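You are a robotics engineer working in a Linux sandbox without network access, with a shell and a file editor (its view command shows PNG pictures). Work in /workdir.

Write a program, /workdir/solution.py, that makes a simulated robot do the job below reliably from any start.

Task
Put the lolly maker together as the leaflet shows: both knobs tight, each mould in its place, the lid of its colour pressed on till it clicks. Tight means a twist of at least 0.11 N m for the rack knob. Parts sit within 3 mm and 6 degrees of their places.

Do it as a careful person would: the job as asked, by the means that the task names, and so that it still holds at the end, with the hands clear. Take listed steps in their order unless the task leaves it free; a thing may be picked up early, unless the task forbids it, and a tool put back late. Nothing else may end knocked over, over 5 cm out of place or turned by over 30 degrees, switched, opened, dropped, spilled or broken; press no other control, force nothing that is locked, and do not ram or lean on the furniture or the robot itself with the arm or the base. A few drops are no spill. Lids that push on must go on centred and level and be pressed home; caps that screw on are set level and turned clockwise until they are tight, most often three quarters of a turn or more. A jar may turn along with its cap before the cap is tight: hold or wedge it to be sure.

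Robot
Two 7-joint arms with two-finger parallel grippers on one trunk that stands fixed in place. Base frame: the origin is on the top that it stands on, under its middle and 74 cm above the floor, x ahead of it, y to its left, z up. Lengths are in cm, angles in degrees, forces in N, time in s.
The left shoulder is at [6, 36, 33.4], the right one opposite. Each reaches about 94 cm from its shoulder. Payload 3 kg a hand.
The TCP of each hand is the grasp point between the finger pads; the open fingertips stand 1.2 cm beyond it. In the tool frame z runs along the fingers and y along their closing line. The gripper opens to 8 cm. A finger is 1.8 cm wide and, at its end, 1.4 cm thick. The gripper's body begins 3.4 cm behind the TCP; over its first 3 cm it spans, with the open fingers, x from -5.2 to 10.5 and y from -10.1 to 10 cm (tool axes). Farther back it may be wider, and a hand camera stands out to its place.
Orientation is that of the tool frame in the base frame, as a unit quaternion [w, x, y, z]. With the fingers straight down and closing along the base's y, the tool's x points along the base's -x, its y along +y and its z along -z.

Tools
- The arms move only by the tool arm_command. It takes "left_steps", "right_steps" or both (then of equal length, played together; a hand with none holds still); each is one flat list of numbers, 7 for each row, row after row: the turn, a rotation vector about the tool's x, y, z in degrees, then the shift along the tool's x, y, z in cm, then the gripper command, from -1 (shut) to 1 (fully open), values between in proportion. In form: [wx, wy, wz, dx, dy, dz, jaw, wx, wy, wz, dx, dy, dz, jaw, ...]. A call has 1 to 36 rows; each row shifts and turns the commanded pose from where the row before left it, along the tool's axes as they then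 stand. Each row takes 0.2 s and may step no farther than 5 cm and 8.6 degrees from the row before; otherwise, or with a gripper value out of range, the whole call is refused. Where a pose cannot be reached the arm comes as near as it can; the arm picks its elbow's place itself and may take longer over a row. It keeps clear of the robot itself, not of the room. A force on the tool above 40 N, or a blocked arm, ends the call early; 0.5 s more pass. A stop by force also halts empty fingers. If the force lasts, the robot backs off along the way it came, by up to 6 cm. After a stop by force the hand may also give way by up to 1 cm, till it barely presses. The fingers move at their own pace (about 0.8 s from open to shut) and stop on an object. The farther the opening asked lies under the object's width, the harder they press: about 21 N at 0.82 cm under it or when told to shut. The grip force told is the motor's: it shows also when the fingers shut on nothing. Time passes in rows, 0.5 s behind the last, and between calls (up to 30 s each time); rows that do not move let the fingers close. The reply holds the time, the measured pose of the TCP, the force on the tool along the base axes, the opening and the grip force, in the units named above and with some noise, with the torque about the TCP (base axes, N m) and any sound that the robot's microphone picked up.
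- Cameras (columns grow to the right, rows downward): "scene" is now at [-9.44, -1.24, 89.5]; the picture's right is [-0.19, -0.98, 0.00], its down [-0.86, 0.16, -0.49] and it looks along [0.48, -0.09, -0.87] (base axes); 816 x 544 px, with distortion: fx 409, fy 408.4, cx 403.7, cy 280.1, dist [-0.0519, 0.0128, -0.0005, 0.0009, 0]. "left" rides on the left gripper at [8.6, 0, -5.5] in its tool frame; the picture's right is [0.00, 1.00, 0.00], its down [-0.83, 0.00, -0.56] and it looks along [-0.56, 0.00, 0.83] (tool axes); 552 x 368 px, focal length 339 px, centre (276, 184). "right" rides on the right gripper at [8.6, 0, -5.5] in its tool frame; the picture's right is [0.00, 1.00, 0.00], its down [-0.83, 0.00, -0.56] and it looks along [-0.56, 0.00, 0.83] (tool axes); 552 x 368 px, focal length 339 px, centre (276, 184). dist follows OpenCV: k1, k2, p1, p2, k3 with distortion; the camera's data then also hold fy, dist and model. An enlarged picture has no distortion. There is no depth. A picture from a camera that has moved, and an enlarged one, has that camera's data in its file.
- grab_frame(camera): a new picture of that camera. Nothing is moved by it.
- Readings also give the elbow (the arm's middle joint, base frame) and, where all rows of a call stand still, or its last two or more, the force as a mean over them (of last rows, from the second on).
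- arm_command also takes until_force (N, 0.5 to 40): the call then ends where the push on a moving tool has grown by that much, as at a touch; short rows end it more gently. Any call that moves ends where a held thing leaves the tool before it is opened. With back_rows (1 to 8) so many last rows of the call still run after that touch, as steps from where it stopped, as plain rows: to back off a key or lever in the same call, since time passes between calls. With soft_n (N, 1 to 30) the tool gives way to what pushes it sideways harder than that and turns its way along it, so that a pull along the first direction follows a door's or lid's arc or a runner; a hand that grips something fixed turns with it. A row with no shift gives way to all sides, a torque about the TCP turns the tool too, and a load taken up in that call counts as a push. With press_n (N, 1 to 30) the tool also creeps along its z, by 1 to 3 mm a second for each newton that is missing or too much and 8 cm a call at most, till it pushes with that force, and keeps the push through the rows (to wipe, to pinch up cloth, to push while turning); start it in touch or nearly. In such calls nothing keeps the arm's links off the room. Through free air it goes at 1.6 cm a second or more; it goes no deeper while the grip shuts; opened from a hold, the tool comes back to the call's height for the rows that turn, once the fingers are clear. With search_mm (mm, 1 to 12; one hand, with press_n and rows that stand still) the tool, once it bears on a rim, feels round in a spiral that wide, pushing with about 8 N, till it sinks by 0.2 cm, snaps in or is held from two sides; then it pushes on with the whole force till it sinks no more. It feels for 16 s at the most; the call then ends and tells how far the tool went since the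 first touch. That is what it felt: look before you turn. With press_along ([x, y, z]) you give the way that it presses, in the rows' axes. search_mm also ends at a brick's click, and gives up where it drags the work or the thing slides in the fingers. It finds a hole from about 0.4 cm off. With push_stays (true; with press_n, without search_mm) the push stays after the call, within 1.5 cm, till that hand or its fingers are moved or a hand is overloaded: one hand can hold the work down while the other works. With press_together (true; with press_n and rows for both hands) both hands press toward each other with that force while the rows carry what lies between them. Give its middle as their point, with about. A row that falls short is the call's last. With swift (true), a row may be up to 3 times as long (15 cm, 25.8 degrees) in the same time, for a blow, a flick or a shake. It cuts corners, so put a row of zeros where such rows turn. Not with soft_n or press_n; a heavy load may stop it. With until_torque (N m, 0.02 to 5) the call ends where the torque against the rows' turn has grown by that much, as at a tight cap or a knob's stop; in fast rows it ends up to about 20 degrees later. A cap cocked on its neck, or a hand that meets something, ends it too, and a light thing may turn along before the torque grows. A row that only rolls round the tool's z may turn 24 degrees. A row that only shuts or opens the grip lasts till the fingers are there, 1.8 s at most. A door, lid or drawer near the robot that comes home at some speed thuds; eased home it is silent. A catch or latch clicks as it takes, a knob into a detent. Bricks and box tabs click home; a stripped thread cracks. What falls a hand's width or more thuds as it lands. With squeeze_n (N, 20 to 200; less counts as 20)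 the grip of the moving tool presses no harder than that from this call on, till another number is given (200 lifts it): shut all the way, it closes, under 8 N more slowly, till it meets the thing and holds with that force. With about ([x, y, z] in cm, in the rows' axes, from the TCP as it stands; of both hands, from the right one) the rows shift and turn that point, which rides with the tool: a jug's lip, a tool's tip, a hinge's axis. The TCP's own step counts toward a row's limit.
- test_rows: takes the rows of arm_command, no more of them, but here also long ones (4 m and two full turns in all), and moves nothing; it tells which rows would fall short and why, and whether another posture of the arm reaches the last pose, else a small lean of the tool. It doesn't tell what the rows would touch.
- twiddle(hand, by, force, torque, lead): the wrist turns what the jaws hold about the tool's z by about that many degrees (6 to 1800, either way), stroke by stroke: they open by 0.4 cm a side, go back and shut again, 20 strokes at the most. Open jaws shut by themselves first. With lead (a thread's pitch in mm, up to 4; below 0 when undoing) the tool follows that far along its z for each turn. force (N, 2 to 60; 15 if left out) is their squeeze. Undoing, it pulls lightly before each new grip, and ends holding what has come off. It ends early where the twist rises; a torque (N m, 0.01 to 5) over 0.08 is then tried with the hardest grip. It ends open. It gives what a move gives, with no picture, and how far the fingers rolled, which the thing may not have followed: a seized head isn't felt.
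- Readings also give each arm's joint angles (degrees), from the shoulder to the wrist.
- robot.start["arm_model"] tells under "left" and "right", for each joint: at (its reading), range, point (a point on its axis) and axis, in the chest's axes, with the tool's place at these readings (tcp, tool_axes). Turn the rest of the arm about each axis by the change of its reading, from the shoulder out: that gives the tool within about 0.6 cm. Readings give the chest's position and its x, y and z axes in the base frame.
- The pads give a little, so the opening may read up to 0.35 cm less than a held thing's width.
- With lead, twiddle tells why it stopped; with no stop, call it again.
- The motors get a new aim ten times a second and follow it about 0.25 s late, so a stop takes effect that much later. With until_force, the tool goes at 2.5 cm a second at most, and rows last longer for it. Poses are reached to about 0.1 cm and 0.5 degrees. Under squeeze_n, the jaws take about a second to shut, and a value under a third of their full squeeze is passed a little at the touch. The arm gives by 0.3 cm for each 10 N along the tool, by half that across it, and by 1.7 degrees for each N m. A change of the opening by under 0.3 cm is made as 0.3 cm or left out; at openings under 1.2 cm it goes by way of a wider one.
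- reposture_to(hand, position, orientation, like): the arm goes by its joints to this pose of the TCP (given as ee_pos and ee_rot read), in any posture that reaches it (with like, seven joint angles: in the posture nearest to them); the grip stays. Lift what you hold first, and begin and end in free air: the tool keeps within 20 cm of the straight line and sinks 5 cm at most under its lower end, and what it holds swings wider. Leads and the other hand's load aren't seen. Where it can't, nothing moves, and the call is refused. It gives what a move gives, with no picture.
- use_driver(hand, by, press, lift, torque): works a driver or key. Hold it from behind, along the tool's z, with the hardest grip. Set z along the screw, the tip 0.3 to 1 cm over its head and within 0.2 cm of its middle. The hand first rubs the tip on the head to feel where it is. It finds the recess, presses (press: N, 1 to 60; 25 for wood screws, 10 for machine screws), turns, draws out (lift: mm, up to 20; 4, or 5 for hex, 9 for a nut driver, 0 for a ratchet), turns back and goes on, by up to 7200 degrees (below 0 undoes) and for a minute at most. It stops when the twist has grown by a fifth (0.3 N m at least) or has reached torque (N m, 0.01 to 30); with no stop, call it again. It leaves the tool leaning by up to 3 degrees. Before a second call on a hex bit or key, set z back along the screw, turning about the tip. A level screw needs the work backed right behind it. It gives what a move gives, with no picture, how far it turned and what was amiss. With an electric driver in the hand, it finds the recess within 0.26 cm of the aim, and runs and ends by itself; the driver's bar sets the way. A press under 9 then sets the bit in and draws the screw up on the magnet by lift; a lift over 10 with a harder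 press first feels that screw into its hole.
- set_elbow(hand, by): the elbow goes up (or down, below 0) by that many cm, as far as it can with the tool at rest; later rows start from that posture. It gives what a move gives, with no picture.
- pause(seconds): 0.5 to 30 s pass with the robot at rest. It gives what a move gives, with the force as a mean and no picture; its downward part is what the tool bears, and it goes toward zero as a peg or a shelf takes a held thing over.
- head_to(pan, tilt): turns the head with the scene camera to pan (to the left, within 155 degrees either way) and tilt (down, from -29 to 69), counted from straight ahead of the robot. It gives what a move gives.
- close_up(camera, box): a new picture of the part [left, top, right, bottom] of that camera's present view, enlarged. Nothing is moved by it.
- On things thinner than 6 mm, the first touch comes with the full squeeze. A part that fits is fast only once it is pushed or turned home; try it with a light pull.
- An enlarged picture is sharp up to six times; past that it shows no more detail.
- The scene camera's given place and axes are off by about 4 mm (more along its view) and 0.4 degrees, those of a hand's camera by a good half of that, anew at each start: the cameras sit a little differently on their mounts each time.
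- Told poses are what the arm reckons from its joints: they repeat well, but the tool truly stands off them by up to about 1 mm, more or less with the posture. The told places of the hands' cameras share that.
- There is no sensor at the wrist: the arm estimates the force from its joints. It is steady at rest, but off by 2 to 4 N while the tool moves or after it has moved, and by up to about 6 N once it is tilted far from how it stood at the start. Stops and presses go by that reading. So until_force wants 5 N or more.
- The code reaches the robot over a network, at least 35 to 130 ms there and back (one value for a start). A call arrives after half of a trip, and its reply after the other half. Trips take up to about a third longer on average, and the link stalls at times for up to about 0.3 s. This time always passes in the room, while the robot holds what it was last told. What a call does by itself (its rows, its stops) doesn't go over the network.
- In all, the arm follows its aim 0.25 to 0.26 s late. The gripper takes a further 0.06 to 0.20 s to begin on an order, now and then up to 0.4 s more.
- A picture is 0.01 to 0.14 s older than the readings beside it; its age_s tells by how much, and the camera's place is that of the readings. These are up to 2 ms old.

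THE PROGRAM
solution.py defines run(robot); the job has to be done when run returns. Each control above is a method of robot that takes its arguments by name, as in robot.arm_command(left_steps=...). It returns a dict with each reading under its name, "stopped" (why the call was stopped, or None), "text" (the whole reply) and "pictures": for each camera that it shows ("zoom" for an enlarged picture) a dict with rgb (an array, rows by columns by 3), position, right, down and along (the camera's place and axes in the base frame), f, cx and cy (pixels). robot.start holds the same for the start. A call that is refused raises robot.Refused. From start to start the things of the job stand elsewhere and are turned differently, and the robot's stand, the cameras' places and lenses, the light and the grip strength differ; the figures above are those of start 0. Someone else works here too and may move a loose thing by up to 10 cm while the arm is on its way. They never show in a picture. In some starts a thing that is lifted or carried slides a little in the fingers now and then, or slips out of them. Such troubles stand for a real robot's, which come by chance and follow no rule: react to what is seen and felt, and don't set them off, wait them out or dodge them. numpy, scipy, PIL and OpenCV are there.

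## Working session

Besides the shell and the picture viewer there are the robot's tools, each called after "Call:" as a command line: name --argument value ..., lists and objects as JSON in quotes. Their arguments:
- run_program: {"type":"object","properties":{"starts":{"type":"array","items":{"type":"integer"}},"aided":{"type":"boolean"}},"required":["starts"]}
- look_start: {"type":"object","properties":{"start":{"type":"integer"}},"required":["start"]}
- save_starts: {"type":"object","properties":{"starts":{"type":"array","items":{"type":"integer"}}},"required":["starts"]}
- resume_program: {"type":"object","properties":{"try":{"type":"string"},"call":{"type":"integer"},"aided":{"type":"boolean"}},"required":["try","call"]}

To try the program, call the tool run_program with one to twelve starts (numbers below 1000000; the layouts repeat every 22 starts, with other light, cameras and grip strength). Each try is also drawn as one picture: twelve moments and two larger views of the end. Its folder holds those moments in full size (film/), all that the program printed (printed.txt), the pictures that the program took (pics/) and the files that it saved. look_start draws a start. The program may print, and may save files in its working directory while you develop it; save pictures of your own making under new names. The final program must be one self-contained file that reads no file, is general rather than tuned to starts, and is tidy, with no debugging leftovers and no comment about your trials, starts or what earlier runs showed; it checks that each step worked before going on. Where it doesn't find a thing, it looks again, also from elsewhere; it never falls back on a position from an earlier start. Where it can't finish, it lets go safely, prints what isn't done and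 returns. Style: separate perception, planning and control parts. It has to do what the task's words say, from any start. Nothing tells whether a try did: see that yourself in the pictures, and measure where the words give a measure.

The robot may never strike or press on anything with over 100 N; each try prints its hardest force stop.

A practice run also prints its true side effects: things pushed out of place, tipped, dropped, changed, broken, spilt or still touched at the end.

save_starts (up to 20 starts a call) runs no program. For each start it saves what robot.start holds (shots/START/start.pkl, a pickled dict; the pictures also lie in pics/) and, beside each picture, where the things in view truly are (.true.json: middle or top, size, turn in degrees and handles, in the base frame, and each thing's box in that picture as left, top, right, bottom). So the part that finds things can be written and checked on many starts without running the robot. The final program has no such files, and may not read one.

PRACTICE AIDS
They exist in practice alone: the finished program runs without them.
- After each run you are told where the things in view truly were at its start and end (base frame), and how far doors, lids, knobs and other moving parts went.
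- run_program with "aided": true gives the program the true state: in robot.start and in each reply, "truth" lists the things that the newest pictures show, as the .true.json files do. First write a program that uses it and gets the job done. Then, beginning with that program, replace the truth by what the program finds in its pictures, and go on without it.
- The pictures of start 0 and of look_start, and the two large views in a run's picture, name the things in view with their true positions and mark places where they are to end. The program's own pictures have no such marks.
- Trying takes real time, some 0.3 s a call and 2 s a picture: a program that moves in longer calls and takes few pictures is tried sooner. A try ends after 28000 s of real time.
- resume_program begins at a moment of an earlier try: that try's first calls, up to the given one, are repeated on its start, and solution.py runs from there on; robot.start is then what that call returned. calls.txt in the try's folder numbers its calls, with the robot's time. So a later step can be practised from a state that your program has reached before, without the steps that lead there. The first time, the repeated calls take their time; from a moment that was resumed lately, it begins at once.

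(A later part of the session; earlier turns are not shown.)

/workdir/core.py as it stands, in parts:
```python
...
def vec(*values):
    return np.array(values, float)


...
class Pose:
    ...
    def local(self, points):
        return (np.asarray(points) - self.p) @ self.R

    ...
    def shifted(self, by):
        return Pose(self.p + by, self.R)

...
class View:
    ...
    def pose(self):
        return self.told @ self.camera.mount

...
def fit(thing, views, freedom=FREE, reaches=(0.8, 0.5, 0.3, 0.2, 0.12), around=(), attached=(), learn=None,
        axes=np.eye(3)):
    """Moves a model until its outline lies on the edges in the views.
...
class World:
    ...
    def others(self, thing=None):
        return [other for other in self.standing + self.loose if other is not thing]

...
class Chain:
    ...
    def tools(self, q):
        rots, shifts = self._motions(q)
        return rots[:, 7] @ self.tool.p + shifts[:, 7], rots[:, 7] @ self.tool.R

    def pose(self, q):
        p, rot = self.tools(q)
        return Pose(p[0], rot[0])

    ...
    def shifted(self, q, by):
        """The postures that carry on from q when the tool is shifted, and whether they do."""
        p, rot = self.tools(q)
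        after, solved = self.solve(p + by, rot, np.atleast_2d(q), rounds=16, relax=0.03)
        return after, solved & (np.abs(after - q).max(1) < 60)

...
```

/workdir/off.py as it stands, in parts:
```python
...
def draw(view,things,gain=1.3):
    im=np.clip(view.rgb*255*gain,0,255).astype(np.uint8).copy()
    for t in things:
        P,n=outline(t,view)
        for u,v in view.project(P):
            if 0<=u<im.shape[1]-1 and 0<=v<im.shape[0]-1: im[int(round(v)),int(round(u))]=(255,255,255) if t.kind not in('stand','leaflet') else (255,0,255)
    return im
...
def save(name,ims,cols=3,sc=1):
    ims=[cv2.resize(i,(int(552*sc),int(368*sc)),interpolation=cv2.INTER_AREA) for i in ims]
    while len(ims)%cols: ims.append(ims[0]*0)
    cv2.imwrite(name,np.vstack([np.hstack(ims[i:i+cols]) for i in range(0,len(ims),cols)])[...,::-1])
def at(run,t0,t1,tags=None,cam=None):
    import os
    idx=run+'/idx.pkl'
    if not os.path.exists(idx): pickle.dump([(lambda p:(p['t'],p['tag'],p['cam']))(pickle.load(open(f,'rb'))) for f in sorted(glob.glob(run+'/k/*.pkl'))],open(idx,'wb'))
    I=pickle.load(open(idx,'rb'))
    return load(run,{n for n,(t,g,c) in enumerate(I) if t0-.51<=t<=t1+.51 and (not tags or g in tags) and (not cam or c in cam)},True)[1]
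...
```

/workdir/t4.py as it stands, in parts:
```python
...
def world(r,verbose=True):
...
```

```bash
cd /workdir && cat src/10_views.py
```

```text
# ======================================================================
# Perception: pictures and outlines
# ======================================================================

CAMERA_IN_TOOL = Pose(CAMERA_AT, turn(Y, -CAMERA_PITCH) @ turn(Z, 90))
TABLE_TINT = vec(0.885, 1.0, 0.865)


def ramp(value, start, end):
    return np.clip((value - start) / (end - start), 0, 1)


def to_hsv(rgb):
    hue, sat, val = cv2.split(cv2.cvtColor(rgb, cv2.COLOR_RGB2HSV))
    return np.where(hue > 300, hue - 360, hue), sat, val


def table_tint(rgb, tint):
    """The commonest colour near the given tint of the table's green, or None if little of it shows."""
    pixels = cv2.resize(rgb, None, fx=0.25, fy=0.25, interpolation=cv2.INTER_AREA).reshape(-1, 3) + 1.0
    tints = (pixels / pixels[:, 1:2])[(pixels[:, 1] > 45) & (pixels[:, 0] + pixels[:, 2] < 1.89 * pixels[:, 1])
                                      & (pixels[:, 0] < 1.04 * pixels[:, 1])]
    for radius in (0.25, 0.16, 0.12, 0.12):
        near = norm(tints - tint) < radius
        if near.sum() < 0.08 * len(pixels):
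            return None
        tint = np.median(tints[near], 0)
    return tint


def colour_maps(rgb):
    """How surely each pixel of a white-balanced picture belongs to each material."""
    smooth = cv2.GaussianBlur(rgb, (0, 0), 0.8)
    hue, sat, val = to_hsv(smooth)
    lit = ramp(val, 0.025, 0.06)

    def band(low, high, soft):
        return ramp(hue, low - soft, low + soft) * ramp(hue, high + soft, high - soft) * lit

    yellow = band(30, 62, 2) * ramp(hue + 14 * sat, 42.5, 46.5) * ramp(sat, 0.3, 0.45)
    table = band(62, 185, 12) * ramp(sat, 0.04, 0.08) * ramp(sat, 0.34, 0.24)
    level = np.median(val[table > 0.7]) if (table > 0.7).mean() > 0.03 else np.median(val)
    maps = {"red": band(-25, 14, 3) * ramp(sat, 0.3, 0.5),
            "yellow": yellow,
            "green": band(105, 175, 8) * ramp(sat, 0.24, 0.4),
            "blue": band(195, 245, 6) * ramp(sat, 0.24, 0.4),
            "wood": band(17, 42, 3) * ramp(sat, 0.2, 0.34) * (1 - yellow),
            "table": table,
            "bright": np.log(val + 0.03) / 0.45}
    grey = ramp(sat, 0.26, 0.18) * (1 - table)
    maps.update(grey=grey, white=grey * ramp(val / level, 1.0, 1.2), slate=grey * ramp(val / level, 1.3, 1.1),
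                paper=1 - table)
    return {name: value.astype(np.float32) for name, value in maps.items()}


def sample(image, uv):
    uv = uv.astype(np.float32)
    return cv2.remap(image, uv[..., 0], uv[..., 1], cv2.INTER_LINEAR, borderMode=cv2.BORDER_REPLICATE)


def told_pose(picture):
    axes = np.transpose([picture["right"], picture["down"], picture["along"]])
    return Pose(picture["position"], Rotation.from_matrix(axes).as_matrix())


@dataclass
class Camera:
    """What has been learnt about one camera in this run."""
    name: str
    slack: float
    mount: Pose = field(default_factory=Pose)
    tint: np.ndarray = field(default_factory=TABLE_TINT.copy)


class View:
    """One picture, with its camera's place and its colour maps."""

    def __init__(self, picture, camera):
        self.camera, self.told = camera, told_pose(picture)
        self.f, self.middle = picture["f"], vec(picture["cx"], picture["cy"])
        rgb = picture["rgb"]
        if picture.get("dist") is not None:
            lens = np.array([[self.f, 0, picture["cx"]], [0, picture["fy"], picture["cy"]], [0, 0, 1]])
            plain = np.array([[self.f, 0, picture["cx"]], [0, self.f, picture["cy"]], [0, 0, 1]])
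            rgb = cv2.undistort(rgb, lens, np.array(picture["dist"]), None, plain)
        tint = table_tint(rgb, camera.tint) if self.f < 700 else None
        if tint is not None:
            camera.tint = tint
        self.rgb = (rgb * (TABLE_TINT / camera.tint / 255)).astype(np.float32)
        self.maps = colour_maps(self.rgb)
        self.open = np.ones(rgb.shape[:2], np.uint8)

    @property
    def pose(self):
        return self.told @ self.camera.mount

    def project(self, points):
        q = self.pose.local(points)
        return self.middle + self.f * q[..., :2] / np.maximum(q[..., 2:], 0.5) - 0.5

    def scale(self, point):
        """Roughly, pixels to the centimetre at a point."""
        sight = self.pose.local(point)
        return self.f / max(sight[2], 0.7 * norm(sight))

    def shows(self, uv):
        height, width = self.open.shape
        u, v = np.rint(uv[..., 0]).astype(int), np.rint(uv[..., 1]).astype(int)
        inside = (u > 1) & (u < width - 2) & (v > 1) & (v < height - 2)
        return inside & (self.open[v.clip(0, height - 1), u.clip(0, width - 1)] > 0)

    def paint(self, image, corners, value):
        hull = cv2.convexHull(np.rint(self.project(corners).clip(-4000, 4000) * 8).astype(np.int32))
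        cv2.fillConvexPoly(image, hull, value, shift=3)

    def mask_robot(self, boxes, centres, radii):
        """Leaves out the boxes that cover the grippers and the balls that cover the arms."""
        for box in boxes:
            corners = Box(box.pose, box.half + max(0.18, 4 / self.scale(box.pose.p))).corners()
            if self.pose.local(corners)[:, 2].min() > 1:
                self.paint(self.open, corners, 0)
        for centre, radius in zip(centres, radii):
            sight = centre - self.pose.p
            if sight @ self.pose.axis > 1.5 * radius:
                self.paint(self.open, axis_pose(centre, sight)(circle(radius, 0, 12)), 0)

    def on_level(self, uv, z):
        """Where the rays through these pixels reach the height z."""
        rays = np.column_stack([(uv + 0.5 - self.middle) / self.f, np.ones(len(uv))]) @ self.pose.R.T
        return self.pose.p + rays * (z - self.pose.p[2]) / np.minimum(rays[:, 2:], -0.05)

    def silhouette(self, solids):
        image = np.zeros(self.open.shape, np.uint8)
        for solid in solids:
            self.paint(image, solid.corners(), 1)
        return image


def hidden_by(solids, points, eye, ahead=0.25):
    """For which points the line to the eye, from that far ahead of them on, meets the boxes round the solids."""
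    hidden = np.zeros(len(points), bool)
    middle = points.mean(0)
    spread, sight = norm(points - middle).max(), unit(eye - middle)
    for solid in solids:
        if norm(np.cross(solid.pose.p - middle, sight)) > solid.reach + spread:
            continue
        if isinstance(solid, Cone):
            z0, r0, z1, r1 = solid.ends
            radius = 0.93 * max(r0, r1)
            solid = Box(solid.pose @ Pose((0, 0, (z0 + z1) / 2)), (radius, radius, (z1 - z0) / 2))
        start = solid.pose.local(points)
        way = unit(solid.pose.local(eye) - start) + 1e-9
        a, b = (-solid.half - start) / way, (solid.half - start) / way
        hidden |= np.maximum(np.minimum(a, b).max(1), ahead) < np.maximum(a, b).min(1)
    return hidden


class Hull:
    """The convex outline of some corners as an eye sees it."""

    def __init__(self, eye, corners):
        rays = unit(corners - eye)
        flat = rays @ axis_pose(eye, rays.mean(0)).R
        order = cv2.convexHull((flat[:, :2] / np.maximum(flat[:, 2:], 0.02)).astype(np.float32), returnPoints=False)[:, 0]
        ring = np.append(order, order[0])
        self.eye, self.corners = eye, corners[ring]
        self.normals = unit(np.cross(rays[ring[1:]], rays[ring[:-1]]))
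        self.along = np.append(0, np.cumsum(norm(np.diff(self.corners, axis=0))))

    def points(self, spacing):
        at = np.arange(spacing / 2, max(self.along[-1], spacing), spacing)
        edge = (np.searchsorted(self.along, at) - 1).clip(0, len(self.normals) - 1)
        return np.stack([np.interp(at, self.along, c) for c in self.corners.T], 1), self.normals[edge]

    def holds(self, points):
        return ((points - self.eye) @ self.normals.T < 0).all(1)


def plate_corners():
    radius = 1.8
    return np.vstack([circle(radius, PLATE_TOP, 32, (x * (12.5 - radius), y * (5.8 - radius)))
                      for x in (-1, 1) for y in (-1, 1)])


FIGURES = {kind: [solid.corners() for solid in solids] for kind, solids in SOLIDS.items()}
FIGURES.update(stand=[plate_corners()], leaflet=FIGURES["leaflet"][:2], knob=[np.vstack(FIGURES["knob"])],
               tray=[Box(Pose((0, 0, TRAY_TOP)), (*(TRAY_HALF - TRAY_RIM), 0)).corners()])
OPENINGS = {"rack": [(circle(BORE, 0.12, 32, at), circle(BORE, RACK_THICK - 0.12, 32, at)) for at in SEATS]}


def outline(thing, view):
    """Points on the thing's silhouette, and the outward directions there in the picture."""
    eye, pixel = view.pose, 1 / view.scale(thing.centre)
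    hulls = [Hull(eye.p, thing.pose(corners)) for corners in FIGURES[thing.kind]]
    spacing = max(2.5 * pixel, 0.12, hulls[0].along[-1] / 200)
    found = []
    for hull in hulls:
        points, normals = hull.points(spacing)
        keep = ~np.any([other.holds(points + 1.5 * pixel * normals) for other in hulls], 0)
        found.append((points[keep], normals[keep]))
    for rims in OPENINGS.get(thing.kind, ()):
        for rim, facing in itertools.permutations([Hull(eye.p, thing.pose(corners)) for corners in rims]):
            points, normals = rim.points(spacing)
            keep = facing.holds(points)
            found.append((points[keep], -normals[keep]))
    points, normals = map(np.vstack, zip(*found))
    return points, unit(normals @ eye.R[:, :2])


def find_edges(view, material, uv, normals, reach):
    """How far along each normal the material really ends (pixels), and whether it does."""
    step = max(0.75, reach / 12)
    count = int(reach / step) + 4
    offsets = (np.arange(-count, count) + 0.5) * step
    profile = sample(view.maps[material], uv[:, None] + offsets[:, None] * normals[:, None])
    total = np.pad(np.cumsum(profile, 1), ((0, 0), (1, 0)))
    fall = np.minimum((2 * total[:, 3:-3] - total[:, :-6] - total[:, 6:]) / 3, 1.5)
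    places = np.arange(3 - count, count - 2) * step
    best = (fall * (1 - 0.45 * np.abs(places) / reach)).argmax(1)
    near = places[best][:, None] + np.arange(-3, 4) * 0.7
    change = norm(np.diff(sample(view.rgb, uv[:, None] + near[..., None] * normals[:, None]), axis=1)) ** 3 + 1e-12
    return (change * (near[:, 1:] - 0.35)).sum(1) / change.sum(1), fall[np.arange(len(uv)), best] > 0.35


@dataclass
class Fit:
    thing: Thing
    support: float
    seen: float

    @property
    def good(self):
        return self.support > 0.6 and self.seen > 0.2


FREE, LEVEL, RESTING = (3, 3, 3, 40, 40, 40), (3, 3, 1, 0.01, 0.01, 40), (3, 3, 0.02, 0.01, 0.01, 40)
MATERIAL = {"stand": "bright", "tray": "grey", "leaflet": "paper", "holders": "wood"}


def fit(thing, views, freedom=FREE, reaches=(0.8, 0.5, 0.3, 0.2, 0.12), around=(), attached=(), learn=None,
        axes=np.eye(3)):
    """Moves a model until its outline lies on the edges in the views.

    freedom is the doubt about its start (cm along, degrees about the axes). The things around
    may hide it; attached things, given in its frame, move with it. Each view may be off by its
    camera's slack; with learn, that camera's place on its mount is solved for as well.
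    """
    first = thing
    askew = [learn.slack if learn else 1.0] * 3
    doubt = np.concatenate([freedom[:3], np.radians(freedom[3:]), askew, np.radians(askew),
                            np.repeat([0.03 if learn else view.camera.slack for view in views], 2)])
    frame = block_diag(axes, axes, np.eye(len(doubt) - 6))
    prior, state, support, seen = frame @ np.diag(doubt ** -2.0) @ frame.T, np.zeros(len(doubt)), 0.0, 0.0
    around = [(other.colour, other.solids) for other in around]
    for reach in reaches:
        rows, misses, scales, counts = [], [], [], np.zeros(2)
        pieces = [thing, *(other.at(thing.pose @ other.pose) for other in attached)]
        for (k, view), piece in itertools.product(enumerate(views), pieces):
            points, normals = outline(piece, view)
            material = MATERIAL.get(piece.kind, piece.colour)
            scale, eye = view.scale(thing.centre), view.pose
            uv = view.project(points) + state[12 + 2 * k:14 + 2 * k] * scale
            visible = view.shows(uv)
            for colour, solids in around + [(other.colour, other.solids) for other in pieces if other is not piece]:
                visible &= ~hidden_by(solids, points, eye.p, -15 if colour == material else 0.25)
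            counts += visible.sum(), len(points)
            if not visible.any():
                continue
            offset, found = find_edges(view, material, uv[visible], normals[visible], max(2.5, reach * scale))
            points, normals = points[visible][found], normals[visible][found]
            q = eye.local(points)
            slope = view.f / q[:, 2:] * np.column_stack([normals, -(normals * q[:, :2]).sum(1) / q[:, 2]])
            row = np.zeros((len(q), len(state)))
            row[:, :3] = slope @ eye.R.T
            row[:, 3:6] = np.cross(points - thing.centre, row[:, :3])
            if view.camera is learn:
                row[:, 6:12] = -np.hstack([slope, np.cross(q, slope)])
            row[:, 12 + 2 * k:14 + 2 * k] = normals * scale
            rows.append(row)
            misses.append(offset[found])
            scales.append(np.full(len(q), scale))
        if sum(map(len, rows)) < 8:
            return Fit(first, 0.0, counts[0] / max(counts[1], 1))
        rows, misses, scales = np.vstack(rows), np.concatenate(misses), np.concatenate(scales)
        step = np.zeros(len(state))
        for width in (0.6, 0.3, 0.2):
            tolerance = np.maximum(0.8, width * reach * scales)
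            weight = 1 / (1 + ((misses - rows @ step) / tolerance) ** 2) ** 2 / (2 * tolerance) ** 2
            step = np.linalg.solve(rows.T @ (weight[:, None] * rows) + prior, rows.T @ (weight * misses) - prior @ state)
        state += step
        spin = turn(step[3:6], np.degrees(1))
        thing = thing.at(Pose(thing.centre + step[:3] + spin @ (thing.pose.p - thing.centre), spin @ thing.pose.R))
        if learn:
            learn.mount = learn.mount @ Pose(step[6:9], turn(step[9:12], np.degrees(1)))
        support = (np.abs(misses - rows @ step) < np.maximum(1.3, 0.085 * scales)).sum() / counts[0]
        seen = counts[0] / counts[1]
    return Fit(thing, support, seen)
```

```bash
cd /workdir && cat > /tmp/a.py <<'E'
from off import *
V=at('runs/030_start101',855,955,None)
for v in V: print(v.n,v.t,v.tag,v.camera.name)
ims=[draw(v,v.world.inhand+[v.world.stand]) for v in V]
save('/tmp/a.png',ims[:9],3,1)
E
PYTHONPATH=. python /tmp/a.py
```

```text
Traceback (most recent call last):
  File "/tmp/a.py", line 1, in <module>
    from off import *
  File "/workdir/off.py", line 1, in <module>
    from core import *
  File "/workdir/core.py", line 27, in <module>
    import cv2
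ModuleNotFoundError: No module named 'cv2'
```

View /tmp/a.png

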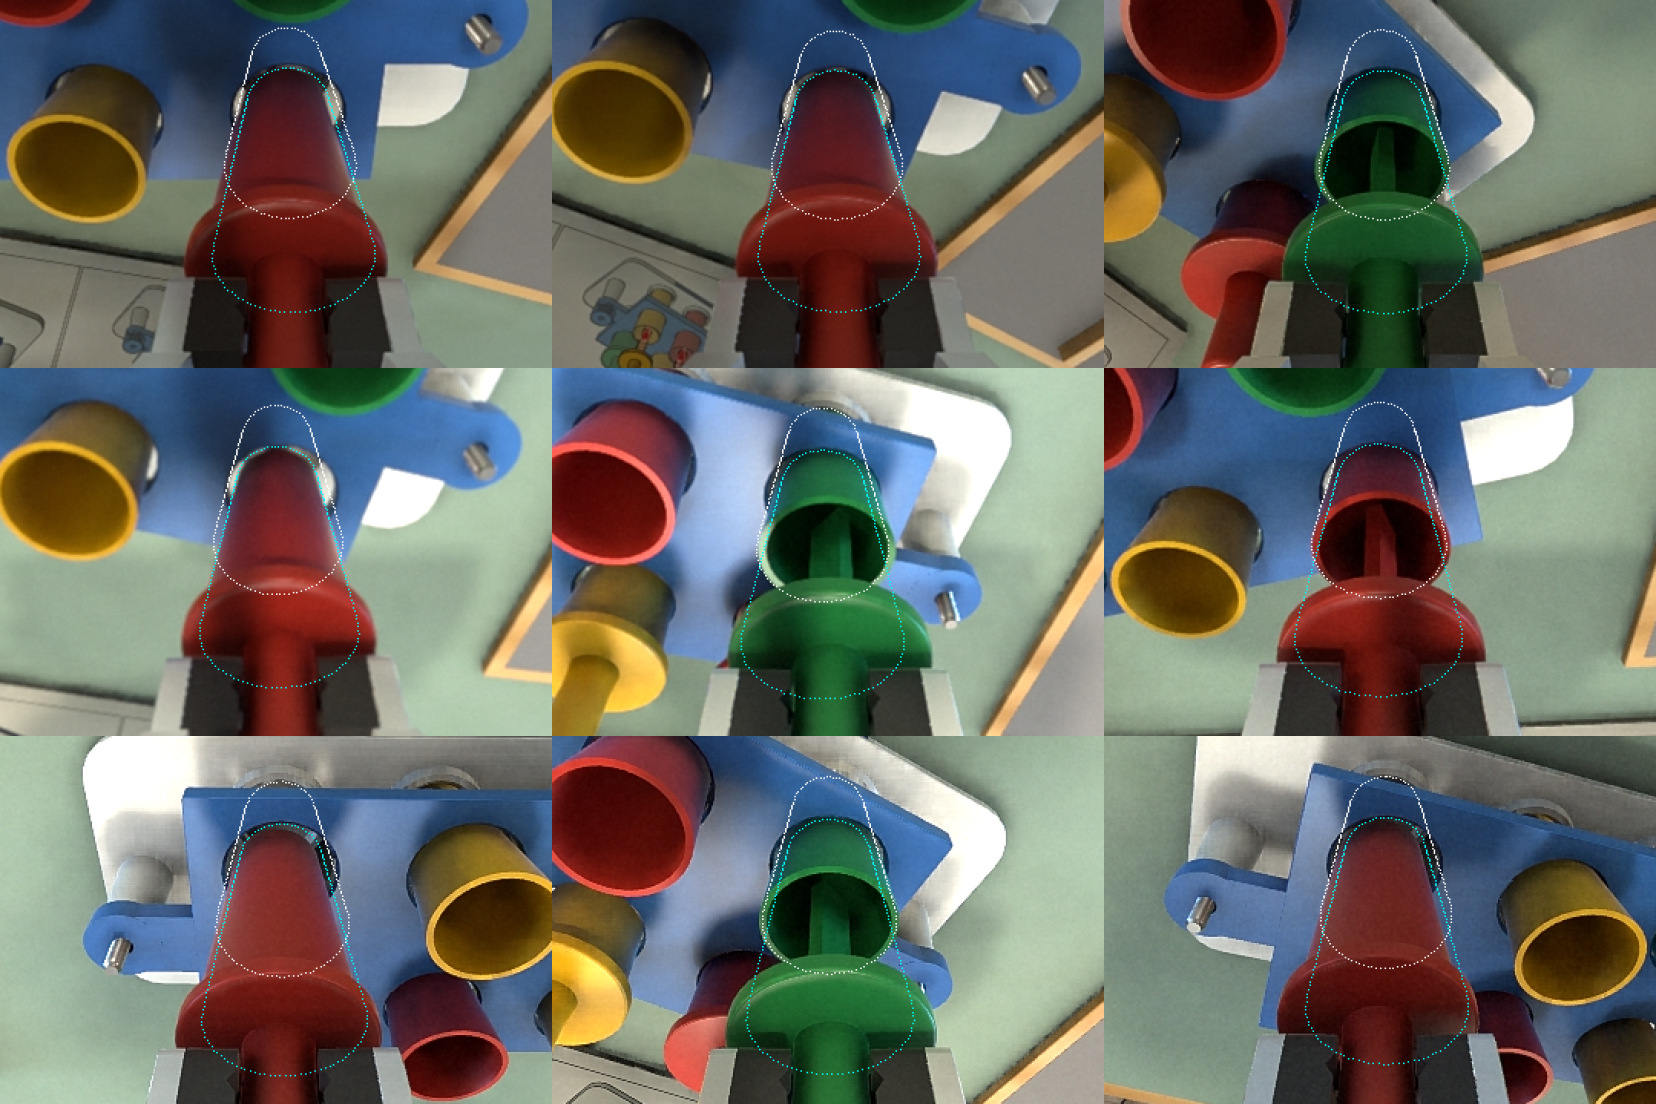

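```bash
cd /workdir && echo $PYTHONPATH && cp /tmp/a.py a1.py && python a1.py
```

```text
67 858.1 held right
68 864.2 pass right
69 869.8 pass right
70 869.8 pass left
71 893.5 aim left
72 898.4 aim left
73 904.1 aim left
74 953.4 seated left
```

View /tmp/a.png

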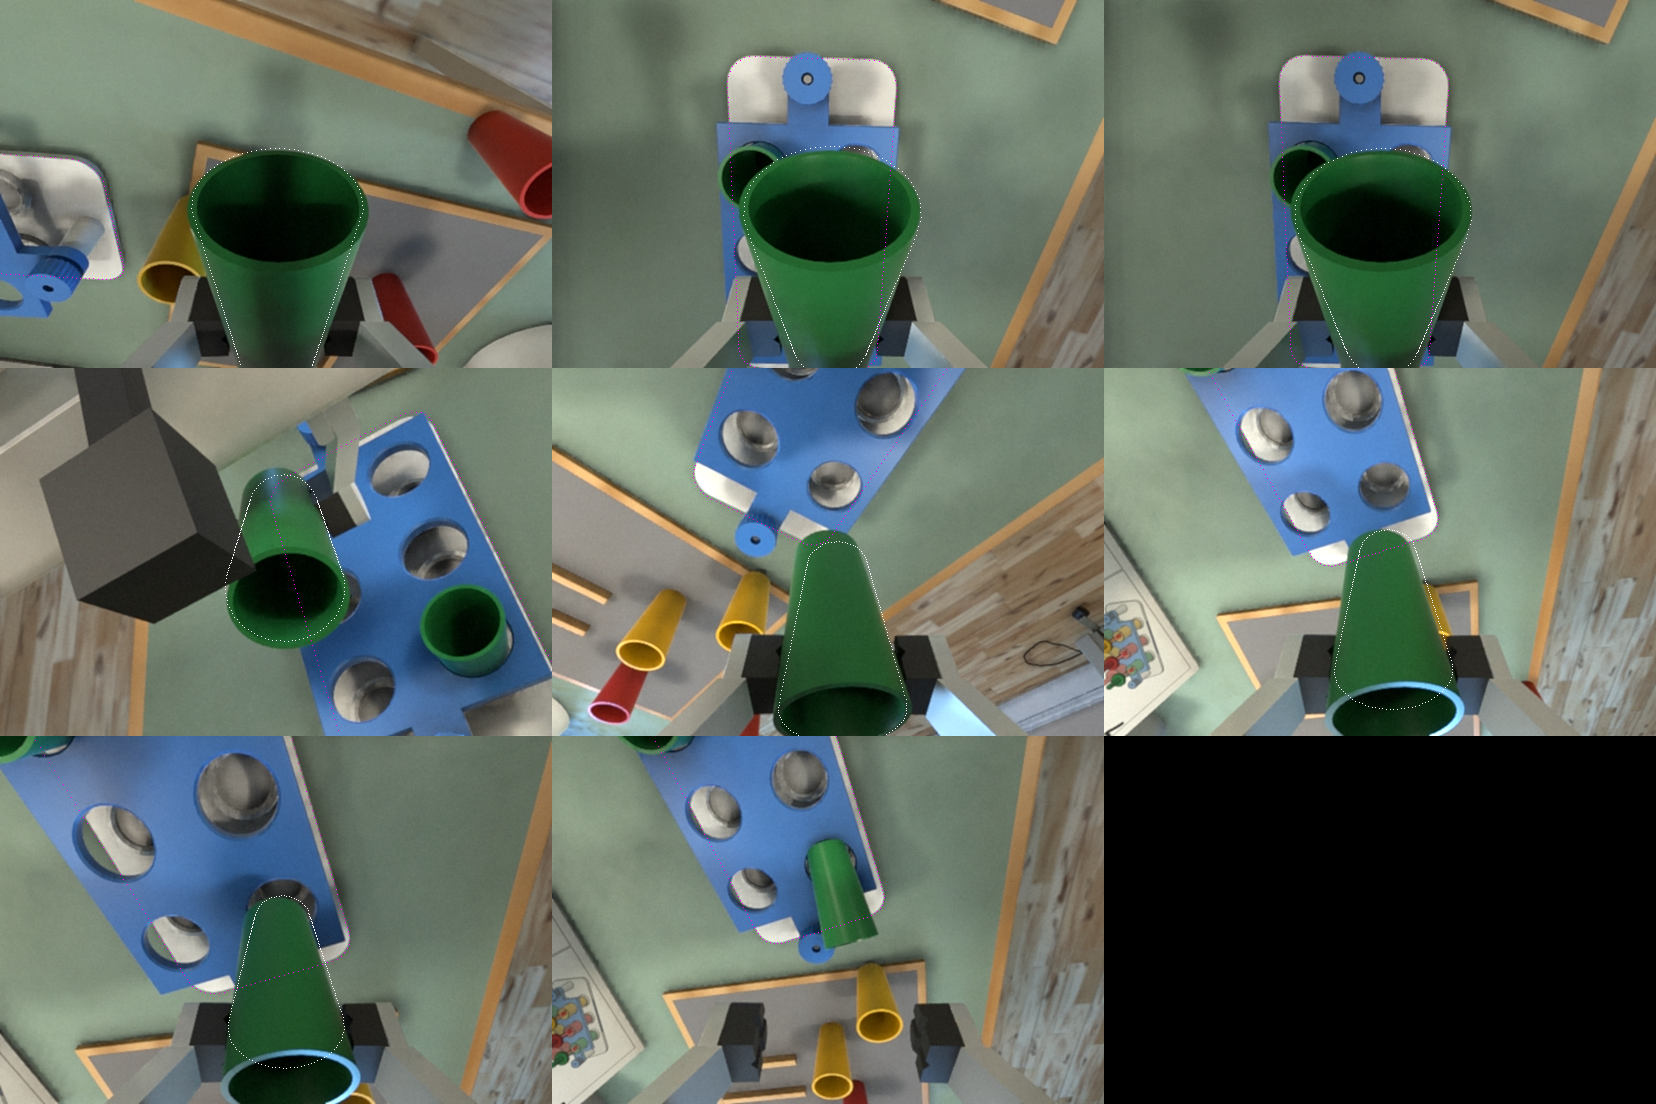

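```bash
cd /workdir && cat devhead.py devtail.py | head -80; cat > a1.py <<'E'
from off import *
V=at('runs/030_start101',855,955,None)
for vs in ([0],[1],[2],[3],[2,3],[4],[5],[6]):
    views=[V[k] for k in vs]; w=views[0].world; t=w.inhand[0]; h=list(w.held)[0]; tool=w.tools[h]
    best=None
    for dx in (-.5,0,.5):
      for dz in (-.5,0,.5):
        f=fit(t.at(t.pose.shifted(tool.R@vec(dx,0,dz))),views,(1,1,1,10,10,10),(.6,.4,.25,.15,.1),w.others())
        if best is None or f.support>best.support: best=f
    print(vs,h,'was',tool.local(t.centre),tool.R.T@t.pose.axis,'now',tool.local(best.thing.centre),tool.R.T@best.thing.pose.axis,round(best.support,2),round(best.seen,2))
E
python a1.py
```

```text
import time as _time, pickle as _pickle
_LOG=[None]; _T=[0.0]; _T0=_time.time()
def log(*a):
    import numpy as np
    s=' '.join(str(np.round(x,2).tolist()) if isinstance(x,(np.ndarray,float,np.floating)) else str(x) for x in a)
    if _LOG[0]: _LOG[0].write(f'[{_T[0]:.0f}] {s}\n'); _LOG[0].flush()
    else: print(s)
_N=[0]; _TAG=['']; _TRUTH=[None]
def _keep(view,picture,name,mask):
    import os,cv2
    os.makedirs('k',exist_ok=True); view.n=_N[0]; _N[0]+=1
    p={k:v for k,v in picture.items() if k!='rgb'}
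    p.update(cam=name,mask=mask,tag=_TAG[0],t=_T[0],mount=(view.camera.mount.p,view.camera.mount.R),tint=view.camera.tint,png=cv2.imencode('.png',picture['rgb'])[1])
    w=_JOB[0].world; f=lambda t:(t.kind,t.colour,t.pose.p,t.pose.R); p['world']=dict(stand=w.stand and f(w.stand),mounted=[*map(f,w.mounted)],loose=[*map(f,w.loose)],fixtures=[*map(f,w.fixtures)],held={h:f(t) for h,t in w.held.items()},leaflet=w.leaflet and f(w.leaflet),tools={h:(_JOB[0].arms.pose(h).p,_JOB[0].arms.pose(h).R) for h in ('left','right')})
    _pickle.dump(p,open(f'k/{view.n:03d}.pkl','wb'))
_VERB=[0]


def _cmp(T,parts):
    out=[]; used=set()
    for t in T:
        if not any(k in t['name'] for k in ('mould','lid','knob')) or 'rack' in t['name'].split()[-1]: continue
        c=vec(*t['centre']); k=[p for p in parts if p.kind in t['name'] and (p.colour in t['name'] or p.kind=='knob')]
        p=min(k,key=lambda p:norm(p.centre-c),default=None)
        if p is None or norm(p.centre-c)>.45 or abs(p.pose.tilt-t['tilt'])>6: out.append(f"BAD {t['name']} {np.round(c,1)} T{t['tilt']} got {p and np.round(p.centre,1)} {p and round(p.pose.tilt)}")
        if p is not None and norm(p.centre-c)<3: used.add(p)
    return out+[f'EXTRA {p} {np.round(p.centre,1)} {p.pose.tilt:.0f}' for p in parts if p not in used and p.kind!='rack']


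def _begin(robot,job):
    _LOG[0]=open('log.txt','w'); _pickle.dump(robot.start.get('truth'),open('truth.pkl','wb')); _JOB[0]=job
_JOB=[None]
[0] right was [ 1.59 -0.   -0.04] [ 1.    0.   -0.09] now [ 1.75 -0.   -0.43] [ 1.    0.01 -0.07] 0.99 0.4
[1] right was [ 1.66 -0.   -0.05] [ 0.98  0.   -0.17] now [ 1.68 -0.15 -0.31] [ 0.99  0.03 -0.11] 0.89 0.37
[2] right was [ 1.58 -0.02 -0.03] [ 0.98 -0.   -0.19] now [ 1.65 -0.14 -0.3 ] [ 0.99  0.03 -0.12] 0.86 0.37
[3] right was [ 1.58 -0.02 -0.03] [ 0.98 -0.   -0.19] now [ 2.09 -0.05 -0.38] [ 1.   -0.01 -0.1 ] 0.93 0.44
[2, 3] right was [ 1.58 -0.02 -0.03] [ 0.98 -0.   -0.19] now [ 1.42 -0.03  0.1 ] [ 1.    0.05 -0.07] 0.68 0.43
[4] left was [ 0.  -0.   2.4] [-0. -0. -1.] now [ 0.59 -0.23  2.02] [-0.08  0.06 -1.  ] 1.0 0.53
[5] left was [-0.   -0.04  3.48] [ 0.04  0.01 -1.  ] now [ 0.49 -0.26  2.17] [-0.08  0.06 -1.  ] 1.0 0.56
[6] left was [-0.01 -0.1   3.77] [ 0.07  0.   -1.  ] now [ 0.49 -0.23  2.3 ] [-0.04  0.05 -1.  ] 0.86 0.61
```

```bash
cd /workdir && grep -h "calibrated" runs/030_start101/log.txt | cut -c1-200; for r in runs/027* runs/029* runs/030*; do echo $r; grep -A4 "\] pass " $r/log.txt | grep " held \| closed" | cut -c1-150 | sed 's/, /,/g'; done 2>/dev/null | head -120
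```

```text
[44] calibrated left 5 [48.88, 1.5, -0.05] 59.15 0.94 [-0.36, 0.27, -0.68] [-0.01, -0.04, -0.13]
[75] calibrated right 5 [48.81, 1.4, -0.03] 59.17 0.94 [-0.06, -0.06, -0.72] [0.04, 0.01, 0.06]
runs/027_start100
[1127]   held [0.08,0.01,0.11] [2.07,-1.43,-1.25] sup 1.0 0.38 1 gap 0.42
[1132]   closed left gap 1.48 for 1.45 force [-0.6,-1.9,3.1]
[1234]   held [0.04,0.02,0.01] [-3.16,0.36,-1.14] sup 0.94 0.69 1 gap 0.42
[1243]   closed right gap 1.48 for 1.45 force [0.3,0.3,1.0]
runs/027_start88
[1021]   held [-0.3,-0.0,0.36] [0.0,0.33,-0.03] sup 0.55 0.14 7 gap 2.84
[1027]   closed left gap 3.46 for 3.35 force [-2.1,2.3,0.0]
[1262]   held [-0.01,0.03,-0.07] [7.3,1.31,-3.41] sup 0.98 0.43 1 gap 0.4
[1268]   closed right gap 1.48 for 1.45 force [-0.5,-1.2,-1.6]
[1379]   held [0.03,-0.03,-0.04] [-1.0,-0.07,-0.29] sup 0.98 0.66 1 gap 0.4
[1386]   closed right gap 1.47 for 1.45 force [2.6,-2.7,-1.5]
runs/027_start94
[1142]   held [-0.01,0.01,-0.03] [-0.75,-0.22,-0.36] sup 0.97 0.73 1 gap 0.38
[1149]   closed right gap 1.47 for 1.45 force [0.9,-1.9,0.6]
[1277]   held [-0.03,0.0,-0.03] [-1.11,-0.12,-0.48] sup 0.95 0.68 1 gap 0.38
[1282]   closed right gap 1.47 for 1.45 force [3.2,-1.8,0.8]
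[1408]   held [0.05,-0.02,-0.11] [-88.93,-0.87,15.01] sup 0.93 0.37 2 gap 1.01
[1414]   closed right gap 1.47 for 1.45 force [2.3,-2.2,1.0]
runs/027_start96
[1052]   held [-0.24,0.01,0.32] [0.0,-4.03,0.23] sup 0.69 0.48 7 gap 2.85
[1059]   closed right gap 3.49 for 3.35 force [1.6,0.4,1.3]
[1247]   held [-0.08,-0.02,0.06] [-1.72,-0.92,1.71] sup 1.0 0.37 1 gap 0.38
[1255]   closed right gap 1.47 for 1.45 force [0.2,1.5,3.6]
[1366]   held [-0.19,-0.02,0.25] [4.5,-0.57,-2.36] sup 1.0 0.39 1 gap 0.38
[1375]   closed left gap 1.47 for 1.45 force [2.0,-1.7,-0.6]
runs/027_start97
[1252]   held [0.03,-0.01,0.0] [-0.28,0.17,0.02] sup 0.98 0.72 1 gap 0.41
[1257]   closed right gap 1.5 for 1.45 force [-1.1,-1.5,1.2]
[1395]   held [-0.07,0.01,0.02] [0.34,0.16,0.03] sup 0.96 0.69 1 gap 0.41
[1400]   closed left gap 1.5 for 1.45 force [-0.5,1.8,-3.8]
[1469]   held [0.03,-0.02,0.04] [0.47,0.23,0.37] sup 0.98 0.71 1 gap 0.41
[1474]   closed right gap 1.46 for 1.45 force [-0.5,-0.2,2.0]
runs/027_start98
[1163]   held [-0.05,-0.01,-0.19] [4.23,0.98,-1.63] sup 0.96 0.43 1 gap 0.4
[1168]   closed right gap 1.49 for 1.45 force [-1.3,-1.4,-0.2]
[1275]   held [-0.11,-0.02,-0.09] [0.9,-1.18,0.18] sup 0.98 0.41 1 gap 0.4
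[1280]   closed right gap 1.49 for 1.45 force [0.8,0.9,0.6]
runs/027_start99
runs/029_start101
[906]   held [0.26,-0.0,0.05] [0.0,0.99,-0.2] sup 0.65 0.45 7 gap 2.84
[912]   closed left gap 3.54 for 3.35 force [1.3,0.7,4.1]
runs/029_start102
[990]   held [0.14,-0.01,-0.22] [0.04,-4.29,0.29] sup 0.97 0.43 1 gap 2.83
[995]   closed left gap 3.56 for 3.35 force [-0.1,0.4,0.2]
[1071]   held [0.15,-0.03,-0.15] [0.11,0.41,-0.1] sup 0.93 0.59 1 gap 2.86
[1076]   closed left gap 3.56 for 3.35 force [-0.7,1.0,-0.6]
[1132]   held [-0.18,-0.02,0.11] [-0.01,-1.59,0.02] sup 1.0 0.35 1 gap 2.78
[1136]   closed right gap 3.51 for 3.35 force [2.2,-2.9,0.8]
[1406]   held [0.12,-0.01,-0.06] [3.34,-0.12,-1.27] sup 0.99 0.4 1 gap 0.39
[1411]   closed right gap 1.48 for 1.45 force [3.2,-2.0,1.4]
[1520]   held [0.11,-0.0,0.0] [0.21,0.23,-0.11] sup 0.98 0.35 1 gap 0.31
[1525]   closed right gap 1.48 for 1.45 force [2.4,-1.8,0.7]
runs/029_start103
[1194]   held [0.22,0.01,-0.11] [4.8,-2.24,-1.97] sup 0.95 0.43 1 gap 0.94
[1200]   closed right gap 1.48 for 1.45 force [0.3,-0.7,1.5]
[1313]   held [0.02,-0.01,-0.04] [0.23,-0.43,0.2] sup 0.97 0.67 1 gap 0.4
[1318]   closed right gap 1.48 for 1.45 force [0.8,-1.2,0.7]
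runs/029_start104
[1221]   held [0.01,-0.0,0.01] [-0.15,-0.12,-0.07] sup 1.0 0.65 1 gap 0.4
[1229]   closed right gap 1.47 for 1.45 force [-1.4,-4.8,-0.3]
[1338]   held [0.1,-0.01,0.05] [-1.83,0.34,-0.85] sup 0.96 0.72 1 gap 0.4
[1342]   closed right gap 1.47 for 1.45 force [2.6,-3.1,-0.7]
runs/029_start105
[927]   held [-0.14,-0.01,0.16] [0.01,-0.68,-0.14] sup 1.0 0.14 1 gap 2.86
[932]   closed left gap 3.43 for 3.35 force [-2.4,-0.5,2.7]
[1109]   held [0.0,0.01,-0.04] [0.01,-1.22,0.31] sup 0.86 0.44 1 gap 2.86
[1115]   closed right gap 3.54 for 3.35 force [-0.7,-3.8,-1.2]
[1356]   held [0.0,0.01,0.03] [1.18,-0.12,0.39] sup 1.0 0.65 1 gap 0.39
[1361]   closed right gap 1.48 for 1.45 force [-3.0,-2.5,0.7]
[1478]   held [0.08,0.0,0.09] [0.04,0.28,0.2] sup 0.99 0.67 1 gap 0.39
[1486]   closed right gap 1.48 for 1.45 force [-0.3,-1.0,-2.1]
runs/029_start106
[1224]   held [0.11,0.0,-0.18] [0.89,0.88,0.06] sup 0.91 0.45 1 gap 3.8
[1230]   closed right gap 1.34 for 1.45 force [-2.5,-1.1,0.7]
[1302]   held [-0.02,0.0,0.03] [-0.28,0.7,0.09] sup 0.94 0.74 1 gap 0.4
[1308]   closed right gap 1.48 for 1.45 force [0.4,2.8,2.0]
[1381]   held [0.0,0.01,0.01] [0.17,-0.37,0.07] sup 0.99 0.58 1 gap 0.31
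[1388]   closed right gap 1.48 for 1.45 force [-1.1,2.0,0.4]
runs/029_start121
runs/030_start101
[870]   held [-0.22,0.05,0.44] [0.05,0.02,0.28] sup 0.61 0.48 7 gap 2.84
[876]   closed left gap 3.45 for 3.35 force [2.0,-0.4,3.4]
[1264]   held [0.06,0.01,0.1] [0.02,1.59,0.07] sup 0.62 0.51 7 gap 2.84
[1270]   closed right gap 3.54 for 3.35 force [-3.4,-3.1,-1.3]
[1400]   held [1.75,-0.0,1.73] [-0.31,40.31,0.02] sup 0.22 0.63 7 gap 0.26
[1405]   closed right gap 0.0 for 1.45 force [-0.7,-3.2,-2.4]
[1449]   held [1.91,-0.0,1.7] [-0.8,41.01,0.06] sup 0.19 0.66 7 gap 0.26
[1454]   closed right gap 0.0 for 1.45 force [-1.9,-3.5,-3.2]
[1499]   held [0.29,0.0,0.6] [-39.17,1.4,18.88] sup 0.06 0.38 7 gap 0.26
[1504]   closed right gap 0.0 for 1.45 force [0.6,-3.0,-3.0]
[1550]   held [0.3,-0.0,0.6] [-39.89,1.08,19.12] sup 0.06 0.38 7 gap 0.26
[1555]   closed right gap 0.0 for 1.45 force [-2.0,-2.0,-2.1]
[1601]   held [0.25,0.0,0.62] [-39.1,0.86,18.55] sup 0.06 0.39 7 gap 0.26
[1607]   closed right gap 0.0 for 1.45 force [1.1,-4.5,-1.9]
[1652]   held [0.29,-0.0,0.63] [-31.47,1.27,15.39] sup 0.06 0.38 7 gap 0.26
[1658]   closed right gap 0.0 for 1.45 force [-1.0,-3.1,-3.9]
runs/030_start103
[907]   held [0.19,-0.0,-0.11] [0.49,-1.61,-0.67] sup 1.0 0.38 1 gap 0.4
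[914]   closed right gap 1.48 for 1.45 force [0.4,0.1,2.4]
runs/030_start105
runs/030_start121
```

```bash
cd /workdir && for r in runs/02[3-9]* runs/030*; do [ -f $r/log.txt ] && echo $r $(grep -h "calibrated\| scene " $r/log.txt | sed -E 's/.*(calibrated [a-z]+|scene) //; s/, /,/g' | awk '{if(NF>4)print $2,$4,$5,"|"; else print $1}'); done
```

```text
runs/024_start44 [46.51,0.29,-0.03] 0.94 [0.01,0.23,0.01] | [46.54,0.37,-0.04] 0.95 [0.04,-0.07,-0.47] | [-0.54,0.42,0.0]
runs/024_start46 [45.29,3.95,-0.02] 0.95 [-0.22,-0.09,-0.22] | [45.29,4.06,0.01] 0.94 [0.15,0.22,-0.33] | [-0.98,0.07,0.0]
runs/024_start47 [45.24,4.85,-0.01] 0.94 [0.01,0.0,0.02] | [45.16,4.9,-0.02] 0.95 [0.1,-0.13,-0.14] | [-0.85,0.32,0.0]
runs/024_start48 [42.98,5.85,-0.02] 0.94 [-0.14,0.15,0.04] | [42.98,5.98,-0.01] 0.95 [-0.02,0.04,0.11] | [-0.97,0.39,0.0]
runs/024_start50 [46.47,1.6,-0.04] 0.95 [0.07,0.04,-0.03] | [46.5,1.64,-0.02] 0.94 [0.19,-0.02,0.02] | [-0.34,0.0,-0.0]
runs/024_start51 [40.93,3.92,-0.04] 0.94 [-0.0,0.27,0.05] | [40.83,3.78,-0.02] 0.94 [0.17,-0.09,-0.04] | [1.24,0.04,-0.0]
runs/024_start52 [42.67,6.21,-0.01] 0.94 [-0.04,0.43,0.37] | [42.7,6.2,0.0] 0.94 [0.06,-0.16,0.6] | [-0.09,0.56,0.0]
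runs/024_start53 [42.74,4.95,-0.04] 0.95 [0.05,-0.17,-0.16] | [42.84,4.89,-0.02] 0.94 [0.06,0.01,0.29] | [1.03,0.06,-0.0]
runs/024_start55 [43.77,8.23,-0.01] 0.94 [-0.28,0.21,0.1] | [43.74,8.24,0.01] 0.94 [-0.17,-0.01,0.48] | [-0.01,0.3,-0.0]
runs/024_start57 [48.78,1.45,-0.02] 0.94 [-0.02,0.09,0.25] | [48.78,1.33,-0.03] 0.94 [-0.08,0.22,-0.25] | [0.0,0.03,0.0]
runs/024_start58 [46.53,5.8,-0.01] 0.95 [0.09,-0.2,0.18] | [46.41,5.8,-0.01] 0.94 [0.02,0.08,-0.14] | [0.25,-0.11,-0.0]
runs/024_start65 [43.61,6.39,-0.04] 0.94 [0.02,-0.0,-0.47] | [43.58,6.48,-0.01] 0.95 [0.04,-0.12,-0.04] | [-1.21,0.18,0.0]
runs/025_start0
runs/025_start1
runs/025_start2
runs/025_start3
runs/025_start4
runs/025_start5
runs/026_start72 [46.43,1.68,-0.02] 0.94 [-0.12,-0.15,-0.49] | [46.55,1.63,0.03] 0.95 [-0.36,-0.11,-0.16] | [-0.52,0.14,0.0]
runs/026_start74 [42.77,6.26,-0.02] 0.94 [-0.16,0.31,-0.06] | [42.64,6.24,-0.01] 0.95 [-0.09,0.13,-0.14] | [-0.6,-0.15,0.0]
runs/026_start75 [42.84,5.01,-0.03] 0.94 [0.05,0.02,0.01] | [42.75,5.0,-0.03] 0.95 [-0.34,0.08,-0.03] | [-0.16,-0.41,0.0]
runs/026_start76 [47.12,2.51,-0.03] 0.94 [-0.06,0.03,-0.39] | [47.01,2.4,-0.01] 0.95 [-0.01,-0.13,-0.06] | [-0.08,-0.41,0.0]
runs/026_start78 [48.27,4.77,-0.01] 0.95 [-0.1,-0.28,0.21] | [48.28,4.88,0.01] 0.94 [0.01,0.22,-0.13] | [0.03,0.15,0.0]
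runs/026_start79 [48.95,1.46,-0.01] 0.94 [-0.02,0.07,0.28] | [48.81,1.46,-0.01] 0.95 [0.0,-0.09,0.17] | [-0.93,-0.3,0.0]
runs/026_start81 [46.37,8.27,-0.03] 0.94 [0.06,-0.09,-0.03] | [46.29,8.34,-0.04] 0.95 [-0.14,-0.14,-0.42] | [-0.49,0.87,-0.0]
runs/027_start100 [48.25,4.94,-0.02] 0.94 [-0.05,0.1,-0.22] | [48.29,4.88,-0.0] 0.94 [-0.18,0.14,0.01] | [-0.49,-0.14,0.39]
runs/027_start88 [46.58,0.28,-0.01] 0.94 [0.1,0.09,0.17] | [46.68,0.37,-0.02] 0.95 [-0.13,-0.1,-0.1] | [-0.46,-0.26,-0.02]
runs/027_start94 [46.56,1.59,-0.03] 0.94 [0.08,-0.02,0.02] | [46.45,1.66,-0.04] 0.95 [0.06,0.09,0.15] | [-0.22,0.33,-0.7]
runs/027_start96 [42.73,6.3,-0.01] 0.94 [-0.19,-0.1,0.0] | [42.66,6.17,0.0] 0.95 [-0.13,0.04,0.03] | [0.09,-0.12,0.04]
runs/027_start97 [42.86,4.95,-0.04] 0.94 [0.18,0.09,-0.27] | [42.91,5.01,-0.0] 0.95 [-0.19,-0.25,0.56] | [-0.43,0.56,-0.44]
runs/027_start98 [47.17,2.41,-0.04] 0.94 [-0.18,0.09,-0.55] | [47.07,2.47,0.0] 0.95 [-0.13,0.02,0.21] | [-0.17,0.2,-0.96]
runs/027_start99 [43.67,8.29,-0.03] 0.94 [0.01,0.08,0.01] | [43.71,8.22,-0.02] 0.94 [0.08,-0.03,0.03] | [-0.21,0.18,0.54]
runs/028_start47 [45.23,4.85,-0.02] 0.94 [0.02,-0.01,0.03] | [45.16,4.9,-0.01] 0.95 [0.12,-0.14,-0.14] | [-0.17,0.26,-0.51]
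runs/028_start88 [46.58,0.28,-0.02] 0.94 [0.1,0.09,0.18] | [46.67,0.36,-0.02] 0.95 [-0.13,-0.11,-0.07] | [-0.45,-0.23,-0.02]
runs/028_start97 [42.87,4.95,-0.04] 0.94 [0.19,0.08,-0.28] | [42.9,5.0,-0.0] 0.95 [-0.14,-0.24,0.56] | [-0.46,0.55,-0.47]
runs/028_start99 [43.65,8.3,-0.03] 0.94 [0.02,0.08,0.01] | [43.7,8.21,-0.01] 0.94 [0.08,-0.03,0.02] | [-0.19,0.17,0.54]
runs/029_start101 [48.88,1.5,-0.05] 0.94 [-0.36,0.26,-0.68] | [48.82,1.42,-0.03] 0.94 [-0.05,-0.05,-0.71] | [0.1,-0.04,0.07]
runs/029_start102 [46.49,5.77,-0.01] 0.95 [0.05,0.07,0.3] | [46.43,5.75,-0.01] 0.95 [-0.08,-0.02,-0.46] | [0.17,0.34,-0.4]
runs/029_start103 [46.3,8.24,-0.02] 0.94 [-0.13,0.15,0.09] | [46.34,8.37,-0.02] 0.94 [0.11,-0.01,-0.21] | [-0.7,0.63,-1.05]
runs/029_start104 [43.86,7.63,-0.02] 0.91 [0.13,0.25,0.05] | [44.02,7.55,-0.01] 0.94 [-0.22,0.13,0.08] | [-0.32,-0.06,-0.14]
runs/029_start105 [42.1,2.47,-0.02] 0.94 [-0.02,0.12,0.2] | [41.96,2.49,0.0] 0.94 [0.17,0.07,-0.07] | [-0.23,0.13,-0.44]
runs/029_start106 [41.67,6.15,-0.01] 0.94 [0.09,0.08,0.2] | [41.59,6.21,0.01] 0.95 [0.14,-0.16,-0.0] | [-0.26,0.15,-0.23]
runs/029_start121 [43.8,8.18,-0.03] 0.94 [0.19,0.28,0.03] | [43.81,8.27,-0.02] 0.95 [-0.14,0.21,-0.22] | [0.28,0.21,0.57]
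runs/030_start101 [48.88,1.5,-0.05] 0.94 [-0.36,0.27,-0.68] | [48.81,1.4,-0.03] 0.94 [-0.06,-0.06,-0.72] | [0.14,-0.04,0.06]
runs/030_start103 [46.3,8.24,-0.03] 0.94 [-0.15,0.16,0.1] | [46.34,8.37,-0.01] 0.94 [0.12,-0.01,-0.21] | [-0.66,0.63,-1.05]
runs/030_start105 [42.09,2.46,-0.02] 0.94 [-0.04,0.11,0.2] | [41.97,2.48,0.0] 0.94 [0.16,0.06,-0.08] | [-0.19,0.1,-0.43]
runs/030_start121 [43.82,8.18,-0.03] 0.94 [0.19,0.29,0.04] | [43.8,8.26,-0.03] 0.94 [-0.12,0.22,-0.21] | [0.29,0.23,0.57]
```

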